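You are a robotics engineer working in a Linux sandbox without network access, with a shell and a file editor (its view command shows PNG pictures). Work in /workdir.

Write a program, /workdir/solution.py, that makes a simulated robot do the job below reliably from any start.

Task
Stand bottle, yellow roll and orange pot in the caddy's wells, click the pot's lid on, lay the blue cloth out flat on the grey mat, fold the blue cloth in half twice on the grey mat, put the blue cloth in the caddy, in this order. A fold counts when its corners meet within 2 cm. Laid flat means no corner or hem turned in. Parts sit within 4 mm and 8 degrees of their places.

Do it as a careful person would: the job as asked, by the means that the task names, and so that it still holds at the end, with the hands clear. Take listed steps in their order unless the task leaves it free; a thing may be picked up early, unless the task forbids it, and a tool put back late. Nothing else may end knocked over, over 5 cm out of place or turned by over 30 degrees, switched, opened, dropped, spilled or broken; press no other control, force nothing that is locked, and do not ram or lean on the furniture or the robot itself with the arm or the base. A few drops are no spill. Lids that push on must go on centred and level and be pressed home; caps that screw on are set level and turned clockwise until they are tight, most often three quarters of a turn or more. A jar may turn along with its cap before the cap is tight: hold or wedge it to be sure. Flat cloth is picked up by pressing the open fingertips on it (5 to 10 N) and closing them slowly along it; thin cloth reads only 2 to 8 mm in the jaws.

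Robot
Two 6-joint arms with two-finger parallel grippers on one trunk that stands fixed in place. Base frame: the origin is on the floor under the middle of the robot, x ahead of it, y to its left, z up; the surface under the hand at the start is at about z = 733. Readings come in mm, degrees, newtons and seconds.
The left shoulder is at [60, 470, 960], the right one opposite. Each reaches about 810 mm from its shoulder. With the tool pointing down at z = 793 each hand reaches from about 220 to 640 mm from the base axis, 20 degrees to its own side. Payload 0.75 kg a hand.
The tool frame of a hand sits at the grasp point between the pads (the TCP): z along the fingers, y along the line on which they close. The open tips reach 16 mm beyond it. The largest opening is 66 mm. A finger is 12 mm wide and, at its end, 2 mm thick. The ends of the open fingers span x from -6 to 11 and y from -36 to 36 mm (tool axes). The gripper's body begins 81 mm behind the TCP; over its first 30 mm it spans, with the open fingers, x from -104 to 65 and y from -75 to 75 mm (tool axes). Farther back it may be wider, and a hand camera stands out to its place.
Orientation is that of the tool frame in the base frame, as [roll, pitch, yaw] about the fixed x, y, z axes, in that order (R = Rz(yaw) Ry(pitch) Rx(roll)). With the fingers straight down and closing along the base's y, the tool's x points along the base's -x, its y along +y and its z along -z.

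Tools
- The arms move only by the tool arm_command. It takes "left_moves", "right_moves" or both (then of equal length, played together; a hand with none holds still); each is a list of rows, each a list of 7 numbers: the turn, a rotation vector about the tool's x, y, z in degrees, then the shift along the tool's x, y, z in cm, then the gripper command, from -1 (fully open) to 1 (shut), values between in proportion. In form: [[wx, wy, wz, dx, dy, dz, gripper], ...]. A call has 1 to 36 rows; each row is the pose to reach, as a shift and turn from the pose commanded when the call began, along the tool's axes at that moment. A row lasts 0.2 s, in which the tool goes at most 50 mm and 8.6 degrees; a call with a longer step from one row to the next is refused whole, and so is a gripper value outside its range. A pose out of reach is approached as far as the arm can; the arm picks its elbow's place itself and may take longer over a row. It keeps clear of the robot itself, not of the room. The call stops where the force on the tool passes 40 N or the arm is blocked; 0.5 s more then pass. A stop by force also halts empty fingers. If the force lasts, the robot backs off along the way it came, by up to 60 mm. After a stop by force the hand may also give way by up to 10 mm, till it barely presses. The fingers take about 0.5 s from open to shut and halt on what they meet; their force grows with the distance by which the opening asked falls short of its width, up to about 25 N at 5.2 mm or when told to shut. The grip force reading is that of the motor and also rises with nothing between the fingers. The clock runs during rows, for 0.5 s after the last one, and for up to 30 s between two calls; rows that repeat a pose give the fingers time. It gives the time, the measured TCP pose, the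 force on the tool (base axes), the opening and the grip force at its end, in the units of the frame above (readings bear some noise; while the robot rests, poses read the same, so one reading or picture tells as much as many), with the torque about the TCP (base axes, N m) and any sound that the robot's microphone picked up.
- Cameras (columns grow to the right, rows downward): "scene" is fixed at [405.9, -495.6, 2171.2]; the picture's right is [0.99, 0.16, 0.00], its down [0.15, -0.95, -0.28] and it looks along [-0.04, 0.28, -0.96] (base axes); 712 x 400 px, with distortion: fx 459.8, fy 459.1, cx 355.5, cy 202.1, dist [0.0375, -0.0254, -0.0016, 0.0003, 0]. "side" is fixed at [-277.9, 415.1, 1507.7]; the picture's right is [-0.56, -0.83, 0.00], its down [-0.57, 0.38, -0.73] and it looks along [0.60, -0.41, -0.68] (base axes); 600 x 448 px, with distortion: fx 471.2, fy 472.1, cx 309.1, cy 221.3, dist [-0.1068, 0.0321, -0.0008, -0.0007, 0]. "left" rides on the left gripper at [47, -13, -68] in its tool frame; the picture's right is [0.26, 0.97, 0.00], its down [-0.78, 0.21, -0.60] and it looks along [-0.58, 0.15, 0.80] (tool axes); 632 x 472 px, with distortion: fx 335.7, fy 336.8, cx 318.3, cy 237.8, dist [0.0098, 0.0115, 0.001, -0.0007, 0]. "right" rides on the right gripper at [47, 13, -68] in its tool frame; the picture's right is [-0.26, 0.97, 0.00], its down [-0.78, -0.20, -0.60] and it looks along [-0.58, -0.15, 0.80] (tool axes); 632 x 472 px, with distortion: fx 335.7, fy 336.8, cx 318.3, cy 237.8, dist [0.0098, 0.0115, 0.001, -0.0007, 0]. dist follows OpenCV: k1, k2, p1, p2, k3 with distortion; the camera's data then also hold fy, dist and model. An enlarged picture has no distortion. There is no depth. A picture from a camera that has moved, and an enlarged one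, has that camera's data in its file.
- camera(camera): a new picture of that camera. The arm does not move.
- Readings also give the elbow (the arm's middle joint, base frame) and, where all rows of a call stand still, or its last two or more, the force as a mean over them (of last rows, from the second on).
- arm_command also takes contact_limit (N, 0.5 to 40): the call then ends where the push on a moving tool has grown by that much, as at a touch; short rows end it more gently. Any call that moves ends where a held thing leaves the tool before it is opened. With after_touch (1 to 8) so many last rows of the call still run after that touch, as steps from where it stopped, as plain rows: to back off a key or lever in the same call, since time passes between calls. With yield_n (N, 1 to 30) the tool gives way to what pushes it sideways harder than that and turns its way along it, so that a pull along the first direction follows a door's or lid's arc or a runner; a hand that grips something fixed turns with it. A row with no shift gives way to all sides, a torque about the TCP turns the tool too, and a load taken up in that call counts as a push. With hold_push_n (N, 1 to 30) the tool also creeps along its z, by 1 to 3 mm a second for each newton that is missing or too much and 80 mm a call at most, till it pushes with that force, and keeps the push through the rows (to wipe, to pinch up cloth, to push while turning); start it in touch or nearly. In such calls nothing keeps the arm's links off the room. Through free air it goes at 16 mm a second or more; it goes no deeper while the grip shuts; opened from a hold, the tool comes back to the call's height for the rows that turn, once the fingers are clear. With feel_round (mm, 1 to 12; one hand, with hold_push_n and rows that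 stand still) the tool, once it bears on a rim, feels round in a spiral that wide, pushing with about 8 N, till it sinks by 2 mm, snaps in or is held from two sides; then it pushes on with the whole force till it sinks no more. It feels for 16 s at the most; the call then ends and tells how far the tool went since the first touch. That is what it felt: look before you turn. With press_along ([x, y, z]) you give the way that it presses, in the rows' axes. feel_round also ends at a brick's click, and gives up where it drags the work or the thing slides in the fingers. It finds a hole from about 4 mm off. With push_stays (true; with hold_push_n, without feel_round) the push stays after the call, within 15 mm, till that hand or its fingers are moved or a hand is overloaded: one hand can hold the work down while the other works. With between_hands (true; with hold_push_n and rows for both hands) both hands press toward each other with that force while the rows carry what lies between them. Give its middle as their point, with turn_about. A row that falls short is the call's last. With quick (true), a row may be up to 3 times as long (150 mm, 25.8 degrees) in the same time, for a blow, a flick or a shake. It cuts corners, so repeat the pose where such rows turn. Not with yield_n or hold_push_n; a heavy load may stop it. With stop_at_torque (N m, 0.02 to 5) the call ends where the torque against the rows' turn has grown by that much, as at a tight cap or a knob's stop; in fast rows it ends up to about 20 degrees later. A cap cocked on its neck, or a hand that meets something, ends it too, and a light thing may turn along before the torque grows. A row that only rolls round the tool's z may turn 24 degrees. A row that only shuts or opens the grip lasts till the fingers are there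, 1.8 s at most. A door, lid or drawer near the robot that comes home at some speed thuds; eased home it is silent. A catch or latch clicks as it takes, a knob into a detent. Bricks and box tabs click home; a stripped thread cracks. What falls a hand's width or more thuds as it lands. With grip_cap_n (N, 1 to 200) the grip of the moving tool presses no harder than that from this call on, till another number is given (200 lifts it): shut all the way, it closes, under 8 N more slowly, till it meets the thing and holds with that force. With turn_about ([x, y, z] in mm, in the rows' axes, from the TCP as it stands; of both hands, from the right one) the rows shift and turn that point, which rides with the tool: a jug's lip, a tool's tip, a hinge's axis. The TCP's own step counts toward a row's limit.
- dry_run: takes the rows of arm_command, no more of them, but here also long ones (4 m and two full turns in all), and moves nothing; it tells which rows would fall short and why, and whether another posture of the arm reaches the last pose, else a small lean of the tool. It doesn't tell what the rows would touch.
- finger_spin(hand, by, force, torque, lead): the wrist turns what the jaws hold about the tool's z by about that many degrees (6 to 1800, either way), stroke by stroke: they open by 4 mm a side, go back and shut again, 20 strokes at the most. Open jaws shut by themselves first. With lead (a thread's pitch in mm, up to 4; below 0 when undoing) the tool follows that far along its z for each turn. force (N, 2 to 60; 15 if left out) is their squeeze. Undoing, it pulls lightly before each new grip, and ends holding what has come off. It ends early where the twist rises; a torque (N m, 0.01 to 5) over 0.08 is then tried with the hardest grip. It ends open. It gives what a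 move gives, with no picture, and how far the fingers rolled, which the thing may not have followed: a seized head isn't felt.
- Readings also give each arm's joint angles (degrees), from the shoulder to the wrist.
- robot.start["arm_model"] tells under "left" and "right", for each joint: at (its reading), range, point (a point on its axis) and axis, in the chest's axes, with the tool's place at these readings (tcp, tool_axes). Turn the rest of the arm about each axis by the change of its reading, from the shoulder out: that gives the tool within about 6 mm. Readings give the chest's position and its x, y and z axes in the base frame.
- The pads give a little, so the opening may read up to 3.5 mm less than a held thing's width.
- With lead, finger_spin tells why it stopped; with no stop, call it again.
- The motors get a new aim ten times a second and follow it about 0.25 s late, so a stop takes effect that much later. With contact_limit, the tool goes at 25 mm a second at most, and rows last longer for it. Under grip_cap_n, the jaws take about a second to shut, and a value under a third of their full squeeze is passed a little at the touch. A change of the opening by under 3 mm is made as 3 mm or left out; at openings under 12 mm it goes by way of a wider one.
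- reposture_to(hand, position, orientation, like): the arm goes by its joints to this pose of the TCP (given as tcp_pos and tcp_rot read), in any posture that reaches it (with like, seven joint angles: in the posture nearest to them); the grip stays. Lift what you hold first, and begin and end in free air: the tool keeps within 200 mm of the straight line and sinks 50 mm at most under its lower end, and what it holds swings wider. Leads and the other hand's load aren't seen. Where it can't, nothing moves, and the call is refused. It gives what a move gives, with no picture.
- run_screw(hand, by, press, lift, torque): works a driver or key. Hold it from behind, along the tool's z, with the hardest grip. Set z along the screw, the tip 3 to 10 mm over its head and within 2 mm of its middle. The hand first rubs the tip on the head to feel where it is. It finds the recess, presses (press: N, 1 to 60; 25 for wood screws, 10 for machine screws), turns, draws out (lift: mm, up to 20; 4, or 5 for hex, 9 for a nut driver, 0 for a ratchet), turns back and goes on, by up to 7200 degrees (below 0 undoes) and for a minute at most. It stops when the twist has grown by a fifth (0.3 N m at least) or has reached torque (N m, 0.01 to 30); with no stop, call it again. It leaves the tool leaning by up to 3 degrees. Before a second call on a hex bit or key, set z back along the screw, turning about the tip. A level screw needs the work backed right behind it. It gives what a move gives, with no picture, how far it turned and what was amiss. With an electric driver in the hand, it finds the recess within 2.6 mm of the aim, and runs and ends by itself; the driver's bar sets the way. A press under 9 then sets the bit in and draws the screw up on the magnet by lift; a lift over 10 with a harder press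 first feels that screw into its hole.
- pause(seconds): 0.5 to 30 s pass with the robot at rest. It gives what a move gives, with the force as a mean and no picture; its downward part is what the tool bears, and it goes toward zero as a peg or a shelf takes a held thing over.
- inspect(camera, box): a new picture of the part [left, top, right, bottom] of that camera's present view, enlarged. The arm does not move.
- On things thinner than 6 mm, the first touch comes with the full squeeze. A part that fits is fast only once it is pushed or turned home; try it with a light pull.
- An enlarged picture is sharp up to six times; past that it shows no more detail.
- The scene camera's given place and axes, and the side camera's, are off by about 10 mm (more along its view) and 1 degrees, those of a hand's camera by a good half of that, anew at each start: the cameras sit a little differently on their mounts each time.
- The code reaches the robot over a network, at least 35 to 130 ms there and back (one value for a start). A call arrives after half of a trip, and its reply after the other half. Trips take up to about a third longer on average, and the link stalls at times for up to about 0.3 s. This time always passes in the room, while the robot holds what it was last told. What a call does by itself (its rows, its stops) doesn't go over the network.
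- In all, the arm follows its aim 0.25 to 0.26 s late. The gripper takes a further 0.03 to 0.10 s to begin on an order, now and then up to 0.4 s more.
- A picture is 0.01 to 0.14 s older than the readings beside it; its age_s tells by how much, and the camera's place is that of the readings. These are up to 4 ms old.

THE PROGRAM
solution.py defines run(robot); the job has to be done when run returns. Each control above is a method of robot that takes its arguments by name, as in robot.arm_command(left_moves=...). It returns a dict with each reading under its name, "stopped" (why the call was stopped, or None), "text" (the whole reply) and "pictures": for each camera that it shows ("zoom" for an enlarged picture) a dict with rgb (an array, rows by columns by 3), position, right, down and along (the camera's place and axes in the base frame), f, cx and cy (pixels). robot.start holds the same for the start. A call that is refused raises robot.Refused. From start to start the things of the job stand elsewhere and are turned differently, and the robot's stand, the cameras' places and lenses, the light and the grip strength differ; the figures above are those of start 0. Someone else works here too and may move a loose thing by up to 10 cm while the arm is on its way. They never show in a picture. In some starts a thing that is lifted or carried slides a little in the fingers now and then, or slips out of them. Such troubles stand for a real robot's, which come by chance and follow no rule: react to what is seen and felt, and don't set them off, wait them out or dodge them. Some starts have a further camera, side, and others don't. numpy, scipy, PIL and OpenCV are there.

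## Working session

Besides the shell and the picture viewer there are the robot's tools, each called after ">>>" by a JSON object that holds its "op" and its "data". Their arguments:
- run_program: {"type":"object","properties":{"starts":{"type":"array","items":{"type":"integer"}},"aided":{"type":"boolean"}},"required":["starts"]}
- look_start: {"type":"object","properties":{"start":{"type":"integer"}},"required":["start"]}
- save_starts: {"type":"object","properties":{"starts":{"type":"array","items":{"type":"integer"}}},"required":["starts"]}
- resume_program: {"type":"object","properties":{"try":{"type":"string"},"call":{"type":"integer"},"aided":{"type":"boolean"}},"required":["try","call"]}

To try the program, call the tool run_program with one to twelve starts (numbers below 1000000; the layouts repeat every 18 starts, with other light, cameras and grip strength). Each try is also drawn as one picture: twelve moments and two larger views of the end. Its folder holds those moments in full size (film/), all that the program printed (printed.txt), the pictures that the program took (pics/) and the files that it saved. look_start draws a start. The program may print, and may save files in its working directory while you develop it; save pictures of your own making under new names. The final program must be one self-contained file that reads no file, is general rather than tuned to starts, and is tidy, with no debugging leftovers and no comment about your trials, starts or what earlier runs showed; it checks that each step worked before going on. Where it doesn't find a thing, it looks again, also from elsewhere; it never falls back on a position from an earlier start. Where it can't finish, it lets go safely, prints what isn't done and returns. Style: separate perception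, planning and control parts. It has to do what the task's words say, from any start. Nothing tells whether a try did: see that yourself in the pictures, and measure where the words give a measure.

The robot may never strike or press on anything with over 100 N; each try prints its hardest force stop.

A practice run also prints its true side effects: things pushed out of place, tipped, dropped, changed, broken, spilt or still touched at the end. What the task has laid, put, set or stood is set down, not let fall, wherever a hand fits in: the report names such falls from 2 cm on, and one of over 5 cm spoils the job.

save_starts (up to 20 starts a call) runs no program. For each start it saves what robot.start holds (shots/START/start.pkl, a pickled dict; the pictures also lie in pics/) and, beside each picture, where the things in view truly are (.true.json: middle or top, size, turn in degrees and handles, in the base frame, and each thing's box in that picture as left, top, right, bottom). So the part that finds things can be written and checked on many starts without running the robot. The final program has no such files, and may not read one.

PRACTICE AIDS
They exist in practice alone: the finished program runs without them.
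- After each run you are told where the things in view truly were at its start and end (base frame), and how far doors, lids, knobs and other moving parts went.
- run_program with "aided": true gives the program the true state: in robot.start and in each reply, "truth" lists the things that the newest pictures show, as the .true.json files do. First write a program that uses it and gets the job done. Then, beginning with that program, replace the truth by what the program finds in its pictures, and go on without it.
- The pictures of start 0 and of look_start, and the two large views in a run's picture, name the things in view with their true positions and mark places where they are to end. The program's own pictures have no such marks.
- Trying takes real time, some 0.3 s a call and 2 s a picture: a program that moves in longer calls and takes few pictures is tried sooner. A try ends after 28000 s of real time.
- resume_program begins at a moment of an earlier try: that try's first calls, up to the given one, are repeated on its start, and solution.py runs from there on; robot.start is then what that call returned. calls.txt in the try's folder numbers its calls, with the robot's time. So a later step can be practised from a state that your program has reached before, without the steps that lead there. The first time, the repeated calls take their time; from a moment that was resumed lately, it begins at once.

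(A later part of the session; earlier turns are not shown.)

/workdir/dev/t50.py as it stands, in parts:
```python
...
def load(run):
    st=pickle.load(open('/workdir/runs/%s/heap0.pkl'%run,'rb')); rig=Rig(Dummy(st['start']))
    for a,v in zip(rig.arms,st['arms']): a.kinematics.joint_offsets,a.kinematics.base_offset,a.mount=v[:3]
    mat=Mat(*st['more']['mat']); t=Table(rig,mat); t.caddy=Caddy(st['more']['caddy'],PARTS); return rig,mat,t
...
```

View /workdir/pics/m.png

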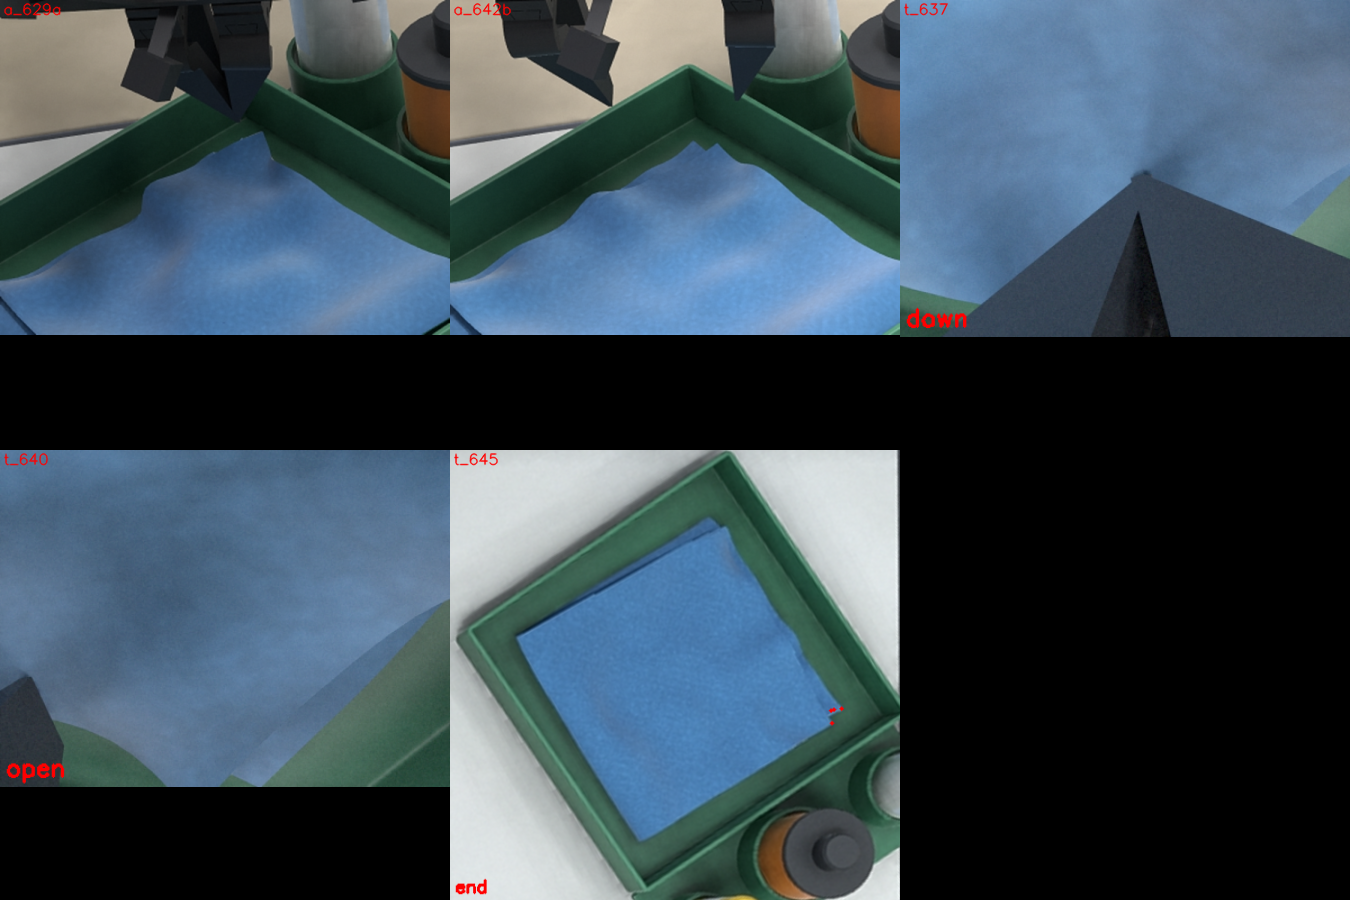

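```bash
cd /workdir && cat src/10_geometry.py | sed -n 95,208p; cat src/40_planning.py; cat src/60_setup.py; python3 -c "
import pickle;s=pickle.load(open('shots/0/start.pkl','rb'));print([j['range'] for j in s['arm_model']['right']['joints']] if 'joints' in s['arm_model']['right'] else s['arm_model']['right'])"
```

```text
    along = pose[:3, 2]
    lean = unit(along[:2]) * math.degrees(math.atan2(norm(along[:2]), -along[2]))
    level = rotation([lean[1], -lean[0], 0.0]).T @ pose[:3, :3]
    return bearing(-level[:2, 0]), lean


def pose_gap(a, b):
    return norm(a[:3, 3] - b[:3, 3]), norm(rotation_vector(a[:3, :3].T @ b[:3, :3]))


def blend(a, b, share):
    turn = rotation(share * rotation_vector(b[:3, :3] @ a[:3, :3].T))
    return frame(a[:3, 3] + share * (b[:3, 3] - a[:3, 3]), turn @ a[:3, :3])


def rectangle(half_x, half_y):
    return np.array([[half_x, half_y], [-half_x, half_y], [-half_x, -half_y], [half_x, -half_y]], float)


def plan_grid(low, high, step):
    """Points of the plan; the first index runs along x, the second along y."""
    return np.stack(np.meshgrid(np.arange(low[0], high[0], step), np.arange(low[1], high[1], step), indexing="ij"), -1)


def box_points(xs, ys, zs, step):
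    axes = [np.linspace(low, high, 1 + math.ceil(abs(high - low) / step)) for low, high in (xs, ys, zs)]
    return np.array(list(itertools.product(*axes)))


class Kinematics:
    """One arm's joint chain, with the offsets by which its motors misread it."""

    LEAST_WRIST_BEND = 10.0
    JOINTS = [0, 1, 3, 4, 5, 6]

    def __init__(self, model, chest):
        self.rest = np.array(model["at"], float)[self.JOINTS]
        self.limits = np.array(model["range"], float)[self.JOINTS]
        self.points = apply(chest, model["point"])[self.JOINTS]
        self.axes = np.array([unit(chest[:3, :3] @ model["axis"][j]) for j in self.JOINTS])
        tool_axes = Rotation.from_matrix(np.array(model["tool_axes"]).T).as_matrix()
        self.tool = chest @ frame(model["tcp"], tool_axes)
        self.shoulder, self.elbow, self.wrist = self.points[[1, 2, 4]]
        self.upper = norm(self.elbow - self.shoulder)
        self.fore = norm(self.wrist - self.elbow)
        self.hand = norm(self.tool[:3, 3] - self.wrist)
        self.rest_angles = self._link_angles(self.tool)
        self.signs = np.array([np.sign(self.axes[0, 2]), 1, 1,
                               np.sign(self.axes[3] @ (self.wrist - self.elbow)), 1,
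                               np.sign(self.axes[5] @ self.tool[:3, 2])])
        self.joint_offsets = np.zeros(6)
        self.base_offset = np.zeros(3)

    def forward(self, joints):
        pose = np.eye(4)
        for axis, point, angle in zip(self.axes, self.points, joints - self.rest):
            turn = rotation(axis * angle)
            pose = pose @ frame(point - turn @ point, turn)
        return pose @ self.tool

    def _link_angles(self, pose):
        """Azimuth, shoulder, elbow, forearm roll, wrist bend and tool roll, elbow up."""
        reach = pose[:3, 3] - self.hand * pose[:3, 2] - self.shoulder
        span = min(norm(reach), self.upper + self.fore - 1e-6)
        azimuth = bearing(reach)
        rise = math.degrees(math.atan2(reach[2], norm(reach[:2])))
        opening = math.degrees(math.acos(np.clip(
            (self.upper ** 2 + span ** 2 - self.fore ** 2) / (2 * self.upper * span), -1, 1)))
        bend = 180 - math.degrees(math.acos(np.clip(
            (self.upper ** 2 + self.fore ** 2 - span ** 2) / (2 * self.upper * self.fore), -1, 1)))
        forearm = rotation(azimuth * UP) @ rotation([0, bend - rise - opening, 0])
        wrist = forearm.T @ pose[:3, :3]
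        along = wrist[:, 2]
        roll = math.degrees(math.atan2(along[1], -along[2]))
        pitch = math.degrees(math.acos(np.clip(along[0], -1, 1)))
        if abs(roll) > 110:
            roll, pitch = wrap(roll + 180), -pitch
        rest = (rotation([roll, 0, 0]) @ rotation([0, pitch, 0])).T @ wrist
        spin = math.degrees(math.atan2(rest[2, 1], rest[1, 1]))
        return np.array([azimuth, -rise - opening, bend, roll, pitch, spin])

    def solve(self, pose):
        """Joint angles that truly put the tool at the pose."""
        angles = self._link_angles(shifted(pose, -self.base_offset))
        return wrap(self.rest + self.signs * (angles - self.rest_angles))

    def shoulder_to_wrist(self, pose):
        return pose[:3, 3] - self.hand * pose[:3, 2] - self.base_offset - self.shoulder

    def slack(self, pose):
        """How far the wrist is from the stretched arm's length, in mm."""
        return self.upper + self.fore - norm(self.shoulder_to_wrist(pose))

    def reaches(self, pose, slack=10.0):
        if self.slack(pose) < slack:
            return False
        joints = self.solve(pose) - self.joint_offsets
        within_limits = np.all(joints > self.limits[:, 0] + 4) and np.all(joints < self.limits[:, 1] - 4)
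        return bool(within_limits and joints[4] > self.LEAST_WRIST_BEND)

    def azimuth(self, point):
        return bearing(np.asarray(point)[:2] - self.shoulder[:2])

    def true_pose(self, read_pose, joints):
        drift = self.forward(joints + self.joint_offsets) @ inverse(self.forward(joints))
        return shifted(drift @ read_pose, self.base_offset)

    def motor_pose(self, pose, lead=0.0):
        """The pose to command for the given true one, with the joints led on by some degrees."""
        joints = self.solve(pose)
        drift = self.forward(joints - self.joint_offsets + lead) @ inverse(self.forward(joints))
        return drift @ shifted(pose, -self.base_offset)


# =============================================================================
# Planning: room for the hands
# =============================================================================

WALL_BEYOND_MAT = 35.0
# The gripper's rail, the box on its front, its camera and the wrist, in tool axes.
HAND_BOXES = np.array([((-32, 32), (-75, 75), (-115, -78)), ((-126, -32), (-32, 32), (-150, -90)),
                       ((32, 73), (-30, 30), (-100, -56)), ((-45, 45), (-45, 45), (-230, -111))], float)
HAND_BODY = np.concatenate([box_points(*box, 30) for box in HAND_BOXES])


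def finger_points(opening):
    return np.array([[x, side * (opening / 2 + y), z] for side in (1, -1)
                     for z, x0, x1, y0, y1 in FINGER_SECTIONS for x in (x0, x1) for y in (y0, y1)])


def room_between(poses):
    """The gap between the bodies of two hands."""
    if len(poses) < 2:
        return np.inf
    points = np.concatenate([apply(inverse(a) @ b, HAND_BODY) for a, b in itertools.permutations(poses)])[:, None]
    return np.linalg.norm(points - np.clip(points, HAND_BOXES[..., 0], HAND_BOXES[..., 1]), axis=2).min()


def trunk_clearance(pose):
    """How far the hand is in front of the room that the robot keeps round its stand."""
    body = apply(pose, HAND_BODY)
    return (body[:, 0] - 185 + 0.8 * np.maximum(body[:, 2] - 860, 0)).min()


class Obstacles:
    """What stands on the table, as upright posts (x, y, radius, top), and the wall behind it."""

    def __init__(self, mat, posts=()):
        self.mat, self.posts = mat, np.array([(0, 0, 0, 0), *posts], float)

    def clearance(self, points):
        beside = np.linalg.norm(points[:, None, :2] - self.posts[:, :2], axis=2) - self.posts[:, 2]
        return min(np.maximum(beside, points[:, 2:] - self.posts[:, 3]).min(), self.wall_clearance(points))

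    def wall_clearance(self, points):
        return MAT_SIDE / 2 + WALL_BEYOND_MAT - self.mat.local(points)[:, 0].max()

    def hand_clearance(self, pose, opening):
        body = apply(pose, HAND_BODY)
        return min(self.clearance(np.concatenate([body, apply(pose, finger_points(opening))])),
                   body[:, 2].min() - MAT_Z)

    def top(self, xy, radius):
        """The highest thing within the radius of each point of the plan."""
        near = np.linalg.norm(xy[..., None, :] - self.posts[:, :2], axis=-1) < self.posts[:, 2] + radius
        return np.where(near, self.posts[:, 3], MAT_Z).max(-1, initial=MAT_Z)

    def low_way(self, start, goal, radius, leg=45.0):
        """Stops on a way from start to goal that passes over as little as it can, at the heights to clear."""
        share = np.linspace(0, 1, 17)[:, None]
        vias = np.concatenate([[[(start + goal[:2]) / 2]], plan_grid((270, -460), (620, 470), 25).reshape(-1, 1, 2)])
        ways = np.concatenate([start + share[:-1] * (vias - start), vias + share * (goal[:2] - vias)], 1)
        steps = np.linalg.norm(np.diff(ways, axis=1, prepend=ways[:, :1]), axis=2)
        ends = np.minimum(np.linalg.norm(ways - start, axis=2), np.linalg.norm(ways - goal[:2], axis=2))
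        tops = np.array([self.top(way, radius + np.minimum(3 + 0.5 * end, 22)[:, None]) for way, end in zip(ways, ends)])
        best = (steps * (1 + (tops - MAT_Z) / 6)).sum(1).argmin()
        gone, tops = np.cumsum(steps[best]), tops[best]
        tops[-1] = max(tops[-1], goal[2])
        stops = np.linspace(0, gone[-1], 2 + int(gone[-1] / leg))
        return np.array([[*(np.interp(stop, gone, ways[best, :, k]) for k in (0, 1)),
                          tops[np.abs(gone - stop) < stops[1] + 5].max()] for stop in stops])

    def free_spot(self, near, radius):
        """The nearest place of the plan where a part stands clear of all else, wholly on the mat or wholly off it."""
        spots = (near + plan_grid((-200, -200), (201, 201), 8)).reshape(-1, 2)
        local = self.mat.local(spots)
        free = (self.top(spots, radius + 30) == MAT_Z) & (np.abs(np.abs(local).max(1) - MAT_SIDE / 2) > radius + 4)
        free &= (spots[:, 0] > 275) & (local[:, 0] < 120) & (np.abs(local[:, 1]) < 430)
        return spots[(np.linalg.norm(spots - near, axis=1) + 1000 * ~free).argmin()]

    def raised(self, pose, opening, room=8.0):
        """The hand's pose, lifted till the hand clears what stands on the table."""
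        wanted = min(room, self.hand_clearance(shifted(pose, 150 * UP), opening) - 0.1)
        while self.hand_clearance(pose, opening) < wanted:
            pose = shifted(pose, 5 * UP)
        return pose


def within_reach(arm, pose, slack=8.0):
    """The pose, drawn towards the shoulder if the arm is too short for it."""
    lack = slack - arm.kinematics.slack(pose)
    return shifted(pose, -max(lack, 0.0) * unit(arm.kinematics.shoulder_to_wrist(pose)))


# =============================================================================
# Planning: taking and placing the round parts
# =============================================================================

def part_opening(part):
    return min(part.grip_width + 24.0, FULL_OPENING)


def grasp_pose(part, pose, yaw, lean):
    """The hand's pose on the part, leaning by so many degrees along its yaw."""
    hand = hand_pose(apply(pose, part.grip_height * UP), yaw, lean * heading(yaw))
    return shifted(hand, -hand[:3, :3] @ PADS)


def best_yaw(arm, part, foot, lean, obstacles, opening, facing):
    """The cost and the yaw of the roomiest hold on the part standing at foot."""
    azimuth, best = arm.kinematics.azimuth(foot), (np.inf, None)
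    for yaw in azimuth + np.arange(-150.0, 151.0, 10.0):
        pose = grasp_pose(part, frame(foot), yaw, lean)
        if arm.kinematics.reaches(pose) and arm.kinematics.reaches(shifted(pose, 40 * UP), 4):
            room = obstacles.hand_clearance(pose, opening)
            cost = 0.4 * max(0.0, 17 - room) ** 2 + 0.03 * abs(yaw - azimuth) + 0.08 * abs(wrap(yaw - facing))
            if room > 2 and cost < best[0]:
                best = (cost, yaw)
    return best


def plan_transfer(arm, part, foot, goal, obstacles, facing=None):
    """The hand's yaw for taking the part, its lean, and its yaw at the goal; None if the arm can't do it."""
    best, broadside = (np.inf, None), bearing(goal - foot) + 90
    for lean in (0, 6, 12, 18, 25, 32):
        if lean < best[0]:
            taking = best_yaw(arm, part, foot, lean, obstacles, part_opening(part), broadside)
            placing = best_yaw(arm, part, goal, lean, obstacles, part.grip_width + 10,
                               broadside if facing is None else facing)
            if lean + taking[0] + placing[0] < best[0]:
                best = (lean + taking[0] + placing[0], (taking[1], lean, placing[1]))
    return best[1]


def plan_righting(arm, part, pose, obstacles):
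    """Yaw and lean for taking a lying part, half way to the lean that will stand it up; None if the arm can't."""
    along = bearing(pose[:2, 2])
    for yaw, lean in ((along, -38), (along + 180, 38), (along, -28), (along + 180, 28)):
        hand = grasp_pose(part, pose, yaw, lean)
        if arm.kinematics.reaches(hand) and obstacles.hand_clearance(hand, part_opening(part)) > 0:
            return yaw, lean, None
    return None


def relay_spot(mat, obstacles):
    """A free place on the mat that both arms reach."""
    spots = np.array([mat.point(x, y) for x, y in plan_grid((-140, -140), (0, 141), 10).reshape(-1, 2)])
    spots = spots[obstacles.top(spots, 75) == MAT_Z]
    if not len(spots):
        raise Failure("there is no room on the mat to pass a part from hand to hand")
    return at_height(spots[np.linalg.norm(spots - [335, 0], axis=1).argmin()], MAT_Z)


class Hold:
    """A part in a hand."""

    def __init__(self, arm, part, pose):
        self.arm, self.part, self.grip = arm, part, inverse(arm.pose) @ pose
        self.first_grip = self.grip

    @property
    def pose(self):
        return self.arm.pose @ self.grip

    @property
    def foot(self):
        return self.pose[:3, 3]

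    @property
    def lost(self):
        return self.arm.opening < 0.4 * self.part.grip_width

    @property
    def loose(self):
        """Whether the part has slid or swung too far to be trusted."""
        swung = math.degrees(math.acos(min(1.0, self.grip[:3, 2] @ self.first_grip[:3, 2])))
        at_pads = [apply(inverse(grip), PADS) for grip in (self.grip, self.first_grip)]
        return swung > 12 or norm(at_pads[0][:2]) > 6 or abs(at_pads[0][2] - at_pads[1][2]) > 8

    def hand_for(self, foot, yaw):
        """The hand's pose that has the part upright with its foot at the point."""
        axes = hand_pose(foot, yaw)[:3, :3]
        axes = swing(axes @ self.grip[:3, 2], UP) @ axes
        return frame(foot - axes @ self.grip[:3, 3], axes)


def righting_yaw(hold, spot, obstacles):
    """The yaw nearest to the present one at which the hand can stand its part on the spot."""
    arm = hold.arm
    now = yaw_and_lean(arm.aim)[0]
    for turn in sorted(range(-180, 180, 10), key=abs):
        pose = hold.hand_for(spot, now + turn)
        if arm.kinematics.reaches(pose) and obstacles.hand_clearance(pose, arm.opening + 20) > 4:
            return now + turn
    return now


# =============================================================================
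# Control: getting ready
# =============================================================================

def park_pose(arm):
    """Folded back over the robot's own stand, out of the fixed cameras' way."""
    return hand_pose([150.0, arm.side * 215.0, 1010.0], -arm.side * 75.0)


def park(rig, arms=None):
    goals = {arm: park_pose(arm) for arm in arms or rig.arms if pose_gap(arm.aim, park_pose(arm))[0] > 30}
    if goals:
        rig.travel(goals)


def gauge_poses(arm, mat):
    """Poses, as varied as the work's, from which the hand's camera sees the mat's edges."""
    poses = []
    for x, y, z, yaw, lean, towards in ((-150, 150, 985, 0, 0, 0), (-70, 200, 930, -75, 5, 0),
                                        (-30, 120, 880, -115, 25, -20), (-10, 40, 950, 0, 30, 10),
                                        (-90, 10, 900, 75, 15, -20), (-140, 60, 850, 35, 0, 0)):
        position = at_height(mat.point(x, arm.side * y), z)
        azimuth = arm.kinematics.azimuth(position)
        pose = hand_pose(position, azimuth + arm.side * yaw, lean * heading(azimuth + arm.side * towards))
        while arm.kinematics.slack(pose) < 25:
            pose = shifted(pose, at_height(-10 * heading(azimuth), 0))
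        poses.append(pose)
    return poses


def calibrate(rig):
    """Find the mat, and gauge both arms and the fixed cameras on it."""
    park(rig)
    mat = find_mat(rig.overview())
    if mat is None:
        raise Failure("the grey mat was not found")
    gauges = []
    for arm in rig.arms:
        glimpses = []
        for pose in gauge_poses(arm, mat):
            rig.go(arm, pose, speed=200, opening=FULL_OPENING, rest=2)
            glimpses.append(rig.glimpse(arm))
        park(rig, [arm])
        gauges.append(ArmGauge(arm.kinematics, arm.mount, glimpses))
    mounts, mat, shares = fit_arms(gauges, mat)
    if min(shares) < 0.5:
        raise Failure("the arms could not be gauged on the mat")
    for arm, mount in zip(rig.arms, mounts):
        arm.mount, arm.aim = mount, arm.pose
    for camera, whole in list(rig.fixed_views.items()):
        view = rig.close_up(np.concatenate([mat.corners + d for d in at_height(rectangle(35, 35), 0)]), camera)
        rough = find_mat(view)
        fit = rough and fit_fixed_camera(view, rough, 40.0)
        if fit:
            whole.pose = mat.pose @ inverse(fit[1].pose) @ fit[0]
        elif camera == "scene":
            raise Failure("the scene camera could not be gauged on the mat")
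        else:
            del rig.fixed_views[camera]
    return mat


{'at': [56.85, 39.85, 0.0, 44.15, 0.04, 97.5, 56.39], 'range': [[-175.0, 175.0], [-104.0, 70.0], [0.0, 0.0], [2.0, 178.0], [-175.0, 175.0], [-105.0, 126.0], [-175.0, 175.0]], 'point': [[60.0, -470.0, -48.1], [60.0, -470.0, 0.0], [60.0, -470.0, 0.0], [190.1, -270.8, 192.2], [298.9, -104.2, 213.1], [353.2, -21.0, 223.6], [351.7, -23.2, 118.9]], 'axis': [[0.0, 0.0, 1.0], [-0.8373, 0.5468, 0.0], [0.0, 0.0, 0.0], [-0.8373, 0.5468, 0.0], [0.5438, 0.8327, 0.1047], [-0.8373, 0.5467, 0.0008], [-0.0149, -0.0214, -0.9997]], 'slides': [False, False, False, False, False, False, False], 'tcp': [350.3, -25.2, 23.9], 'tool_axes': [[-0.9999, -0.0073, 0.0142], [-0.0076, 0.9997, -0.0212], [-0.0141, -0.0213, -0.9997]]}
```

```bash
cd /workdir && sed -n 1,110p src/70_parts.py; cat dev/sol.py; cat build.py; ls dev/t5*.py; cat dev/t51.py
```

```text
# =============================================================================
# Control: keeping track of the table
# =============================================================================

class Table:
    """Where the things were last seen."""

    def __init__(self, rig, mat):
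        self.rig, self.mat = rig, mat
        self.caddy, self.parts, self.cloth_posts = None, {}, []
        far = mat.centre[0] + MAT_SIDE / 2 + WALL_BEYOND_MAT
        self.zones = [((220, mat.centre[1] + y0), (far, mat.centre[1] + y1))
                      for y0, y1 in ((120, 500), (-220, 200), (-620, -140))]

    @property
    def stowed(self):
        return self.caddy.stowed if self.caddy else []

    def floor(self, xy):
        return np.where(self.caddy.covers(xy), FLOOR_Z, self.mat.floor(xy))

    def zone_view(self, zone, camera):
        (x0, y0), (x1, y1) = zone
        return self.rig.close_up(box_points((x0, x1), (y0, y1), (TABLE_Z, 830), 1000), camera)

    def survey(self):
        """With the arms out of the way, find the caddy, the parts that are in it and the others."""
        park(self.rig)
        views, self.parts = [], {}
        for camera in self.rig.fixed_views:
            views += [(self.zone_view(zone, camera), zone) for zone in self.zones]
            if camera == "scene":
                self._note_caddy(views)
                self.note_cloth(*views[0])
            unsure = [part for part in self.stowed if find_seated(views[2][0], part, self.caddy.seat(part)) is None]
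            for part in PARTS:
                if part not in self.parts and (part not in self.stowed or part in unsure):
                    self._note_part(part, views[-3:])
            if all(part in self.parts or part in self.stowed for part in PARTS):
                break

    def _note_caddy(self, views):
        for view, zone in views[::-1]:
            caddy = find_caddy(view, *zone, self.stowed)
            if caddy:
                self.caddy = caddy
                return
        raise Failure("the caddy was not found")

    def _note_part(self, part, views):
        def best(lying):
            finds = [find_part(view, part, (low[0], max(low[1], self.mat.centre[1] - 490)), high, self.floor, lying)
                     for view, (low, high) in views]
            return max(finds, key=lambda find: find[0])

        share, pose = best(False)
        if share < 0.75 and part is not LID:
            share, pose = max((share, pose), best(True), key=lambda find: find[0])
        if share > SEEN:
            if norm((pose[:3, 3] - self.caddy.seat(part))[:2]) < 8 and part is not LID:
                self.stowed.extend({part} - set(self.stowed))
            elif part not in self.stowed or (share > 0.7 and norm((pose[:3, 3] - self.caddy.seat(part))[:2]) > 45):
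                self.parts[part] = pose
                self.caddy.stowed = [other for other in self.stowed if other is not part]

    def note_cloth(self, view, zone):
        blue, grid = plan_image(view, colour_field(view, "blue"), *zone, 5.0, 745.0)
        cloth = ndimage.binary_opening(blue > 0.5, iterations=4)
        self.cloth_posts = [(*xy, 20, 790) for xy in grid[::4, ::4][cloth[::4, ::4]]]

    def obstacles(self, without=None):
        walls = Outline.polygon(TRAY_CENTRE + rectangle(TRAY_HALF, TRAY_HALF), 0, 18).points
        posts = self.cloth_posts + [(*self.caddy.point(xy)[:2], 7, RIM_Z) for xy in walls]
        for part in PARTS:
            posts.append((*self.caddy.seat(part)[:2], part.radius + 4, RIM_Z))
            pose = frame(self.caddy.seat(part)) if part in self.stowed else self.parts.get(part)
            if part is not without and pose is not None:
                top = part.hull(pose)[:, 2].max()
                posts += [(*apply(pose, UP * z)[:2], part.radius, top) for z in np.linspace(0, part.height, 4)]
        return Obstacles(self.mat, posts)

    def refit_caddy(self, view, hold):
        """Take the caddy's place from a hand camera's picture; False if that doesn't show it there."""
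        for part in self.stowed:
            view.hide(part.hull(frame(self.caddy.seat(part))), margin=4)
        view.hide(hold.part.hull(hold.pose), margin=2)
        caddy, share = self.caddy.fitted(view, least_seen=0.12)
        if share > 0.45:
            self.caddy = caddy
        return share > 0.45

    def follow_caddy(self):
        """With the arms out of the way, keep up with the caddy's place, though the cloth may cover some of it."""
        view = self.zone_view(self.zones[2], "scene")
        caddy, share = self.caddy.fitted(view)
        self.caddy = caddy if share > 0.6 else find_caddy(view, *self.zones[2], self.stowed) or self.caddy

    def caddy_stayed(self):
        """Whether a fixed camera shows the caddy where it was, though an arm may hide some of it."""
        for camera in self.rig.fixed_views:
            caddy, share = self.caddy.fitted(self.zone_view(self.zones[2], camera))
            if share > 0.3 and norm(caddy.seat(POT) - self.caddy.seat(POT)) < 5:
                return True
        return False


# =============================================================================
# Control: putting the round parts in the caddy
# =============================================================================

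"""Pack the cleaning caddy.

The bottle, the roll and the pot are stood in their wells, the lid is clicked on,
and the cloth is spread on the mat, folded twice and laid in the caddy's tray.
Lengths are in mm, angles in degrees, forces in N.
"""
import itertools
import math

import cv2
import numpy as np
from scipy import ndimage
from scipy.optimize import least_squares
from scipy.spatial.transform import Rotation

TABLE_Z = 730.0
MAT_Z = 733.0
MAT_SIDE = 370.0
TIP_REACH = 16.0
TIPS = np.array([1.1, 0.0, TIP_REACH])
PADS = np.array([1.1, 0.0, 8.0])
FULL_OPENING = 66.0
# Cuts through a finger, in tool axes: z, least and greatest x, least and greatest distance from the jaw's face.
FINGER_SECTIONS = ((TIP_REACH, -4, 6.2, 0, 2), (1, -9.3, 9.1, 0.5, 9.5), (-14, -14.5, 12, 1, 17),
                   (-30, -20.5, 15, 2, 23), (-45, -26, 18, 3, 28))


class Failure(Exception):
    """A step that could not be done."""


# =============================================================================
# Geometry
# =============================================================================

UP = np.array([0.0, 0.0, 1.0])
FINGERS_DOWN = np.diag([-1.0, 1.0, -1.0])


def norm(v):
    return float(np.linalg.norm(v))


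def unit(v):
    v = np.asarray(v, float)
    return v / max(norm(v), 1e-9)


def wrap(angle):
    return (angle + 180.0) % 360.0 - 180.0


def bearing(v):
    return math.degrees(math.atan2(v[1], v[0]))


def heading(angle):
    return np.array([math.cos(math.radians(angle)), math.sin(math.radians(angle))])


def left_of(v):
    return np.array([-v[1], v[0]])


def at_height(xy, z):
    """One point or an array of points of the plan, put at height z."""
    xy = np.asarray(xy, float)[..., :2]
    return np.concatenate([xy, np.broadcast_to(z, xy.shape[:-1])[..., None]], -1)


def rotation(vector):
    """Rotation matrix of a rotation vector in degrees."""
    return cv2.Rodrigues(np.radians(np.asarray(vector, float)))[0]


def rotation_vector(matrix):
    return Rotation.from_matrix(matrix).as_rotvec(degrees=True)


def swing(start, end):
    """The least rotation that takes one direction to another."""
    axis = np.cross(start, end)
    return rotation(unit(axis) * math.degrees(math.atan2(norm(axis), np.dot(start, end))))


def tilt(pose):
    return math.degrees(math.acos(np.clip(pose[2, 2], -1, 1)))


def frame(position=(0, 0, 0), axes=None):
    pose = np.eye(4)
    pose[:3, 3] = position
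    if axes is not None:
        pose[:3, :3] = axes
    return pose


def inverse(pose):
    return frame(-pose[:3, :3].T @ pose[:3, 3], pose[:3, :3].T)


def apply(pose, points):
    return np.asarray(points, float) @ pose[:3, :3].T + pose[:3, 3]


def shifted(pose, shift):
    return frame(pose[:3, 3] + shift, pose[:3, :3])


def nudged(pose, change):
    """The pose shifted by change[:3] and turned in place by change[3:]."""
    return frame(pose[:3, 3] + change[:3], rotation(change[3:]) @ pose[:3, :3])


def plan_pose(xy, yaw, z=0.0):
    return frame(at_height(xy, z), rotation(yaw * UP))


def hand_pose(position, yaw, lean=(0.0, 0.0)):
    """Fingers down and turned by yaw, then swung by |lean| degrees to point along lean."""
    return frame(position, rotation([lean[1], -lean[0], 0.0]) @ rotation(yaw * UP) @ FINGERS_DOWN)


def yaw_and_lean(pose):
    """The inverse of hand_pose."""
    along = pose[:3, 2]
    lean = unit(along[:2]) * math.degrees(math.atan2(norm(along[:2]), -along[2]))
    level = rotation([lean[1], -lean[0], 0.0]).T @ pose[:3, :3]
    return bearing(-level[:2, 0]), lean


def pose_gap(a, b):
    return norm(a[:3, 3] - b[:3, 3]), norm(rotation_vector(a[:3, :3].T @ b[:3, :3]))


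def blend(a, b, share):
    turn = rotation(share * rotation_vector(b[:3, :3] @ a[:3, :3].T))
    return frame(a[:3, 3] + share * (b[:3, 3] - a[:3, 3]), turn @ a[:3, :3])


def rectangle(half_x, half_y):
    return np.array([[half_x, half_y], [-half_x, half_y], [-half_x, -half_y], [half_x, -half_y]], float)


def plan_grid(low, high, step):
    """Points of the plan; the first index runs along x, the second along y."""
    return np.stack(np.meshgrid(np.arange(low[0], high[0], step), np.arange(low[1], high[1], step), indexing="ij"), -1)


def box_points(xs, ys, zs, step):
    axes = [np.linspace(low, high, 1 + math.ceil(abs(high - low) / step)) for low, high in (xs, ys, zs)]
    return np.array(list(itertools.product(*axes)))


class Kinematics:
    """One arm's joint chain, with the offsets by which its motors misread it."""

    LEAST_WRIST_BEND = 10.0
    JOINTS = [0, 1, 3, 4, 5, 6]

    def __init__(self, model, chest):
        self.rest = np.array(model["at"], float)[self.JOINTS]
        self.limits = np.array(model["range"], float)[self.JOINTS]
        self.points = apply(chest, model["point"])[self.JOINTS]
        self.axes = np.array([unit(chest[:3, :3] @ model["axis"][j]) for j in self.JOINTS])
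        tool_axes = Rotation.from_matrix(np.array(model["tool_axes"]).T).as_matrix()
        self.tool = chest @ frame(model["tcp"], tool_axes)
        self.shoulder, self.elbow, self.wrist = self.points[[1, 2, 4]]
        self.upper = norm(self.elbow - self.shoulder)
        self.fore = norm(self.wrist - self.elbow)
        self.hand = norm(self.tool[:3, 3] - self.wrist)
        self.rest_angles = self._link_angles(self.tool)
        self.signs = np.array([np.sign(self.axes[0, 2]), 1, 1,
                               np.sign(self.axes[3] @ (self.wrist - self.elbow)), 1,
                               np.sign(self.axes[5] @ self.tool[:3, 2])])
        self.joint_offsets = np.zeros(6)
        self.base_offset = np.zeros(3)

    def forward(self, joints):
        pose = np.eye(4)
        for axis, point, angle in zip(self.axes, self.points, joints - self.rest):
            turn = rotation(axis * angle)
            pose = pose @ frame(point - turn @ point, turn)
        return pose @ self.tool

    def _link_angles(self, pose):
        """Azimuth, shoulder, elbow, forearm roll, wrist bend and tool roll, elbow up."""
        reach = pose[:3, 3] - self.hand * pose[:3, 2] - self.shoulder
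        span = min(norm(reach), self.upper + self.fore - 1e-6)
        azimuth = bearing(reach)
        rise = math.degrees(math.atan2(reach[2], norm(reach[:2])))
        opening = math.degrees(math.acos(np.clip(
            (self.upper ** 2 + span ** 2 - self.fore ** 2) / (2 * self.upper * span), -1, 1)))
        bend = 180 - math.degrees(math.acos(np.clip(
            (self.upper ** 2 + self.fore ** 2 - span ** 2) / (2 * self.upper * self.fore), -1, 1)))
        forearm = rotation(azimuth * UP) @ rotation([0, bend - rise - opening, 0])
        wrist = forearm.T @ pose[:3, :3]
        along = wrist[:, 2]
        roll = math.degrees(math.atan2(along[1], -along[2]))
        pitch = math.degrees(math.acos(np.clip(along[0], -1, 1)))
        if abs(roll) > 110:
            roll, pitch = wrap(roll + 180), -pitch
        rest = (rotation([roll, 0, 0]) @ rotation([0, pitch, 0])).T @ wrist
        spin = math.degrees(math.atan2(rest[2, 1], rest[1, 1]))
        return np.array([azimuth, -rise - opening, bend, roll, pitch, spin])

    def solve(self, pose):
        """Joint angles that truly put the tool at the pose."""
        angles = self._link_angles(shifted(pose, -self.base_offset))
        return wrap(self.rest + self.signs * (angles - self.rest_angles))

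    def shoulder_to_wrist(self, pose):
        return pose[:3, 3] - self.hand * pose[:3, 2] - self.base_offset - self.shoulder

    def slack(self, pose):
        """How far the wrist is from the stretched arm's length, in mm."""
        return self.upper + self.fore - norm(self.shoulder_to_wrist(pose))

    def reaches(self, pose, slack=10.0):
        if self.slack(pose) < slack:
            return False
        joints = self.solve(pose) - self.joint_offsets
        within_limits = np.all(joints > self.limits[:, 0] + 4) and np.all(joints < self.limits[:, 1] - 4)
        return bool(within_limits and joints[4] > self.LEAST_WRIST_BEND)

    def azimuth(self, point):
        return bearing(np.asarray(point)[:2] - self.shoulder[:2])

    def true_pose(self, read_pose, joints):
        drift = self.forward(joints + self.joint_offsets) @ inverse(self.forward(joints))
        return shifted(drift @ read_pose, self.base_offset)

    def motor_pose(self, pose, lead=0.0):
        """The pose to command for the given true one, with the joints led on by some degrees."""
        joints = self.solve(pose)
        drift = self.forward(joints - self.joint_offsets + lead) @ inverse(self.forward(joints))
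        return drift @ shifted(pose, -self.base_offset)


# =============================================================================
# Perception: pictures and edge fitting
# =============================================================================

def given_pose(picture):
    axes = np.array([picture["right"], picture["down"], picture["along"]], float).T
    return frame(picture["position"], Rotation.from_matrix(axes).as_matrix())


class View:
    """A picture together with the best known pose of its camera."""

    def __init__(self, picture, pose=None):
        self.rgb = np.asarray(picture["rgb"])[..., :3].astype(np.float32)
        self.focal = np.array([picture["f"], picture.get("fy", picture["f"])], float)
        self.centre = np.array([picture["cx"], picture["cy"]], float)
        self.distortion = np.array(picture.get("dist", np.zeros(5)), float)
        self.pose = given_pose(picture) if pose is None else pose
        self.size = np.array(self.rgb.shape[1::-1])
        self.hidden = np.zeros(self.rgb.shape[:2], np.uint8)
        self.fields = {}

    @property
    def eye(self):
        return self.pose[:3, 3]
< truncated lines 375-2545 >
...2] < seat[2] + 1.5)

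    def _insert(self, hold, yaw):
        rig, table, arm, part = self.rig, self.table, hold.arm, hold.part
        if not table.caddy_stayed():
            self._let_go(hold, part_opening(part))
            raise Mishap("the caddy is no longer where it was")
        self._carry(hold, table.caddy.seat(part) + UP * self._depth(part), yaw)
        for _ in range(6):
            self._align(hold, yaw)
            rig.heard = ""
            if self._feed(hold, yaw) and self._press_home(hold):
                self._let_go(hold, part.grip_width + 10)
                table.stowed.append(part)
                return
            above = table.caddy.seat(part)[2] + self._depth(part) + 8
            rig.go(arm, shifted(arm.aim, UP * (above - apply(arm.aim, hold.grip[:3, 3])[2])), speed=40, rest=1)
        self._put_aside(hold, "would not go in")


# =============================================================================
# Control: holding the cloth
# =============================================================================

class ClothHands:
    """Pinching, carrying, stretching and letting go of the cloth."""

    PRESS = 6.5

    def __init__(self, rig):
        self.rig = rig

    @staticmethod
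    def holds(arm):
        return arm.aim_opening < 1 and arm.opening > 0.6

    def _close(self, pinches, height):
        rig = self.rig
        rig.travel({p.arm: p.pose(CLOTH_Z + 40) for p in pinches}, height=height, opening=pinches[0].jaws.opening)
        rig.play({p.arm: [(p.arm.aim, p.jaws.opening)] for p in pinches})
        rig.touch_down({p.arm: p.pose() for p in pinches}, self.PRESS)
        for rows in (9, 4, 4):
            tracks = {p.arm: [(p.closing_pose(width), width) for width in np.linspace(p.arm.opening, 0, rows + 1)[1:]]
                      for p in pinches}
            if rig.play(tracks, hold_push_n=self.PRESS):
                break

    def _lift_all_layers(self, pinch):
        """Lift the pinch, making it anew while it leaves a layer lying; whether it came to hold them all."""
        for again in range(4):
            if again:
                self.put_back([pinch])
                self._close([pinch], 0)
            self.rig.lift_off({pinch.arm: pinch.lifted_pose()})
            if self.holds(pinch.arm) and cloth_share(self.rig.hand_view(pinch.arm), pinch.jaws.swept()) < 0.3:
                return True
        return False

    def pinch(self, pinches, layered=None):
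        """Take hold with each hand, the layered pinch leaving no layer behind; where that fails, all let go."""
        self._close(pinches, 880)
        whole = not layered or self._lift_all_layers(layered)
        if pinches != [layered]:
            self.rig.lift_off({p.arm: p.lifted_pose() for p in pinches if p is not layered})
        held = whole and all(self.holds(p.arm) for p in pinches)
        if not held:
            self.put_back(pinches)
        return held

    def put_back(self, pinches):
        self.rig.move({p.arm: shifted(p.pose(CLOTH_Z + 4, 0), at_height(p.jaws.held - p.jaws.anchor, 0)) for p in pinches},
                      speed=60, pressing=True)
        self.release([p.arm for p in pinches], -unit(sum(p.jaws.way for p in pinches) + 1e-6))

    def carry(self, stops, speed=150.0, **options):
        """Go through stops that give a pose for each arm; whether the hands still hold the cloth."""
        arms = list(stops[0])
        if not self.rig.move({arm: [stop[arm] for stop in stops] for arm in arms}, speed=speed, rest=1, **options):
            self.rig.move(stops[-1], speed=speed, rest=1, **options)
        return all(map(self.holds, arms))

    def stretch(self, bar, middle, z, way, longest):
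        """Draw the hands apart till the cloth holds them back, and leave the bar just that long."""
        rig, step, reached = self.rig, 7.0, None
        while bar.length < longest and all(map(self.holds, bar.arms)):
            bar.length += step
            rig.move(bar.poses(middle, z, way), speed=60, rest=1, pressing=True)
            before, reached = reached, norm(rig.left.tips - rig.right.tips)
            if before is not None and reached - before < 0.45 * step:
                bar.length = reached - 1.0
                break

    def release(self, arms, along, sweep=SWEEP):
        """Open so that the held hem falls on along the way, then lift the fingers off."""
        steps = ((0.1, 0, 8), (0.25, 0, 16), (0.5, 0, 30), (0.5, 0, 30), (0.8, 3, 30), (1, 14, 30), (1, 45, 40))
        self.rig.play({arm: [(within_reach(arm, shifted(arm.aim, at_height(out * sweep * along, up))), width)
                             for out, up, width in steps] for arm in arms}, pressing=True)

    def lay(self, lay, obstacles):
        """Pinch the cloth, hang it up and lay it down; False if it couldn't be pinched."""
        if not self.pinch(lay.pinches):
            return False
        bar = Bar(lay.pinches, obstacles, None if len(lay.pinches) == 2 else lay.pinches[0].yaw + 150)
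        self.carry(lay.lifting(bar), speed=200)
        self.stretch(bar, lay.start, lay.top, lay.way, lay.longest)
        self.carry(lay.stops(bar), pressing=True)
        self.release(bar.arms, lay.along)
        return True

    def comb(self, stroke):
        rig, arm, widest = self.rig, stroke.arm, stroke.jaws.opening
        rig.travel({arm: stroke.pose(CLOTH_Z + 40, 0)}, height=880, opening=0)
        rig.touch_down({arm: stroke.pose(CLOTH_Z, 0)}, 5.0)
        rig.play({arm: [(stroke.pose(CLOTH_Z + 5, width), width) for width in np.linspace(0, widest, 13)[1:]]}, hold_push_n=5.0)
        rig.lift_off({arm: stroke.pose(CLOTH_Z + 40)})

    def stow(self, stowing):
        """Take the pinched cloth to the tray and lay it down there."""
        stops = stowing.way_in()
        if self.carry(stowing.way_over(), speed=120) and self.carry(stops[:-2], speed=70):
            self.carry(stops[-2:], speed=70)
            self.rig.settle(stops[-1], 3.0, tries=2)
        self.release([stowing.arm], heading(stowing.way), -10.0)

    def slide(self, stops):
        """Slide the cloth along under the shut fingertips."""
        rig, arms = self.rig, list(stops[0])
        rig.travel(raised(stops[0], 40 * UP), height=880, opening=0)
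        rig.touch_down(raised(stops[0], 2 * UP), 3.0)
        rig.play({arm: [(shifted(stop[arm], 7 * UP), 0) for stop in stops[1:]] for arm in arms}, hold_push_n=3.0)
        rig.lift_off({arm: shifted(arm.aim, 50 * UP) for arm in arms})


# =============================================================================
# Control: spreading, folding and stowing the cloth
# =============================================================================

class ClothWork:
    def __init__(self, rig, table):
        self.rig, self.table, self.mat, self.hands = rig, table, table.mat, ClothHands(rig)

    def look(self):
        """With the arms out of the way, find the cloth and the caddy."""
        rig, mat, table = self.rig, self.mat, self.table
        park(rig)
        table.cloth_posts = []
        table.follow_caddy()
        low = np.array([205, table.caddy.point(TRAY_CENTRE)[1] - 160])
        high = mat.centre + (MAT_SIDE / 2 + WALL_BEYOND_MAT, 480)
        for camera in rig.fixed_views:
            cloth = find_cloth(table.zone_view((low, high), camera), low, high)
            if cloth:
                return self._sight(cloth.outline.min(0) - 30, cloth.outline.max(0) + 30, camera) or cloth
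        raise Failure("the cloth was not found")

    def _sight(self, low, high, camera="scene"):
        view = self.rig.close_up(box_points((low[0], high[0]), (low[1], high[1]), (CLOTH_Z, CLOTH_Z), 1000), camera)
        return find_cloth(view, low, high)

    def spread(self, turns=30):
        planner = SpreadPlanner(self.rig.arms, self.mat)
        nearly = 0
        for _ in range(turns):
            cloth = self.look()
            obstacles, stroke = self.table.obstacles(), None
            if cloth.spread > 0.93:
                quad = Quad(cloth)
                if is_flat(quad, min(nearly / 3, 1.0)) and is_on_mat(cloth, self.mat):
                    return quad
                stroke = planner.plan_combing(quad, obstacles)
                nearly += not stroke
            if stroke:
                self.hands.comb(stroke)
            else:
                lay = planner.plan(cloth, obstacles)
                planner.note(lay, self.hands.lay(lay, obstacles))
        raise Failure("the cloth could not be laid flat")

    def _follow(self, fold, bar):
        """Let the fold's target follow the corners that the hands' cameras see; how far they have gone."""
        offsets = np.array([find_corner(self.rig.hand_view(arm), fold.target[end], heading(fold.way), fold.outward(end))
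                            for end, arm in enumerate(bar.arms)])
        fold.follow(offsets)
        return np.nan_to_num(offsets)

    def _fold(self, fold):
        """Make the fold, lifting it off and laying it anew while it drags the lower layer along; whether it came out even."""
        hands = self.hands
        bar = Bar(fold.pinches, self.table.obstacles())
        hands.carry(fold.drawing_stops(bar), speed=90)
        around = np.concatenate([fold.target + 50 * fold.across, fold.target - 75 * fold.across])
        cloth = self._sight(around.min(0) - 35, around.max(0) + 35)
        if cloth:
            fold.aim_again(cloth)
        for again in range(4):
            if again:
                hands.carry(fold.arch_stops(bar)[-2::-1], speed=100, pressing=True)
            hands.carry(fold.arch_stops(bar)[:-1], speed=100, pressing=True)
            aside = self._follow(fold, bar)[fold.end, 1]
            hands.carry(fold.arch_stops(bar)[-1:], speed=60, pressing=True)
            dragged = self._follow(fold, bar)[:, 0]
            if dragged.mean() < 4 and abs(aside) < 6:
                break
            fold.lifts += 0.6 * max(dragged.mean(), 0)
        hands.release(bar.arms, heading(fold.way))
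        park(self.rig)
        for stroke in fold.plan_combing(bar.arms, bar.obstacles):
            hands.comb(stroke)
            park(self.rig)

    def _folded(self, sides):
        quad = Quad(self.look())
        return quad if is_folded(quad, sides) else None

    def fold(self, quad, layers, end):
        """Fold the near half on to the far one; the new outline if the layers came out even."""
        for _ in range(4):
            fold = Fold(quad, layers, end, self.mat)
            if not fold.plan(self.rig.arms, self.table.obstacles()):
                return None
            if self.hands.pinch(fold.pinches, fold.pinches[end] if layers == 2 else None):
                self._fold(fold)
                return self._folded((HALF_SIDE, CLOTH_SIDE / layers))
            quad = Quad(self.look())
            if not (is_flat(quad, 1.0) if layers == 1 else is_folded(quad, (CLOTH_SIDE, HALF_SIDE))):
                return None
        return None

    def turn(self, quad, end):
        turn = plan_turn(self.rig.arms, quad, end, self.mat, self.table.obstacles())
        if not turn:
            return None
        self.hands.slide(turn.stops())
        return self._folded((CLOTH_SIDE, HALF_SIDE))

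    def fold_twice(self, quad, end):
        """Fold the flat cloth in half, turn it and fold it again; the outline of the folded cloth if all came out even."""
        quad = self.fold(quad, 1, end)
        quad = quad and self.turn(quad, end)
        return quad and self.fold(quad, 2, end)

    def stow(self, quad, end):
        """Lay the folded cloth in the tray; whether it lies wholly inside and is still folded."""
        table, hands = self.table, self.hands
        for _ in range(4):
            stowing = plan_stowing(self.rig.right, quad, table.caddy, table.obstacles())
            if stowing and hands.pinch([stowing.pinch], stowing.pinch):
                if table.caddy_stayed():
                    hands.stow(stowing)
                else:
                    hands.put_back([stowing.pinch])
            quad = Quad(self.look())
            if not (is_packed(quad) and is_on_mat(quad.cloth, self.mat)):
                break
        return is_packed(quad) and overhang(quad.cloth, table.caddy) < 12

    def pack(self, rounds=6):
        """Spread, fold and stow the cloth, beginning anew whenever a step comes out badly."""
        for _ in range(rounds):
            quad = self.spread()
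            end = 0
            quad = self.fold_twice(quad, end)
            if quad and self.stow(quad, end):
                return
            print("The cloth is not neatly folded; spreading it again")
        raise Failure("the cloth would not stay neatly folded")


# =============================================================================
# The job
# =============================================================================

def let_go(rig):
    """Set down whatever the hands hold where it is, and take them away."""
    for arm in rig.arms:
        arm.start_afresh(arm.command)
        if ClothHands.holds(arm):
            down = shifted(arm.aim, UP * (CLOTH_Z + 5 - arm.tips[2]))
            rig.go(arm, within_reach(arm, down), speed=60, contact_limit=12)
            rig.set_opening([arm], min(arm.opening + 25, FULL_OPENING), pressing=True)
    park(rig)


def pack_caddy(rig, undone):
    """Do the steps in their order, striking each off the list once it is seen to be done."""
    table = Table(rig, calibrate(rig))
    stower = Stower(rig, table)
    table.survey()
    for part in PARTS:
        stower.stow(part)
        undone.remove(part.name)
    ClothWork(rig, table).pack()
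    undone.remove("cloth")
    table.survey()
    for part in PARTS:
        undone.append(part.name)
        stower.stow(part)
        undone.remove(part.name)


def run(robot):
    rig, undone = Rig(robot), [part.name for part in PARTS] + ["cloth"]
    try:
        pack_caddy(rig, undone)
        print("The caddy is packed")
    except Exception as trouble:
        print(f"Stopped: {trouble}. Not in the caddy as asked: {', '.join(undone)}")
        try:
            let_go(rig)
        except robot.Refused as refusal:
            print(f"The hands could not be taken away: {refusal}")
import glob,sys
src=''.join(open(f).read() for f in sorted(glob.glob('/workdir/src/*.py')))
open('/workdir/dev/sol.py','w').write(src)
if len(sys.argv)>1:
    src+=open('/workdir/dev/hooks.py').read()+open(sys.argv[1]).read()
open('/workdir/solution.py','w').write(src.rstrip()+'\n')
dev/t5.py
dev/t50.py
dev/t51.py
from util import *
import re,glob
for d in sorted(glob.glob('/workdir/runs/078_start*')):
    out=[]
    for m in re.finditer(r'LOOK (\d+) \S+ spread (\d\.\d+)',open(d+'/log.txt').read()):
        if float(m.group(2))>.94:
            v=load_view(d+'/v_'+m.group(1)); q=Quad(find_cloth(v,np.array([205,-500]),np.array([700,480]))); c=q.corners
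            out.append('%s:%+.0f(%.0f)'%(m.group(1),norm(c[0]-c[2])-norm(c[1]-c[3]),q.blunt.max()))
    print(d[-2:],*out)
```

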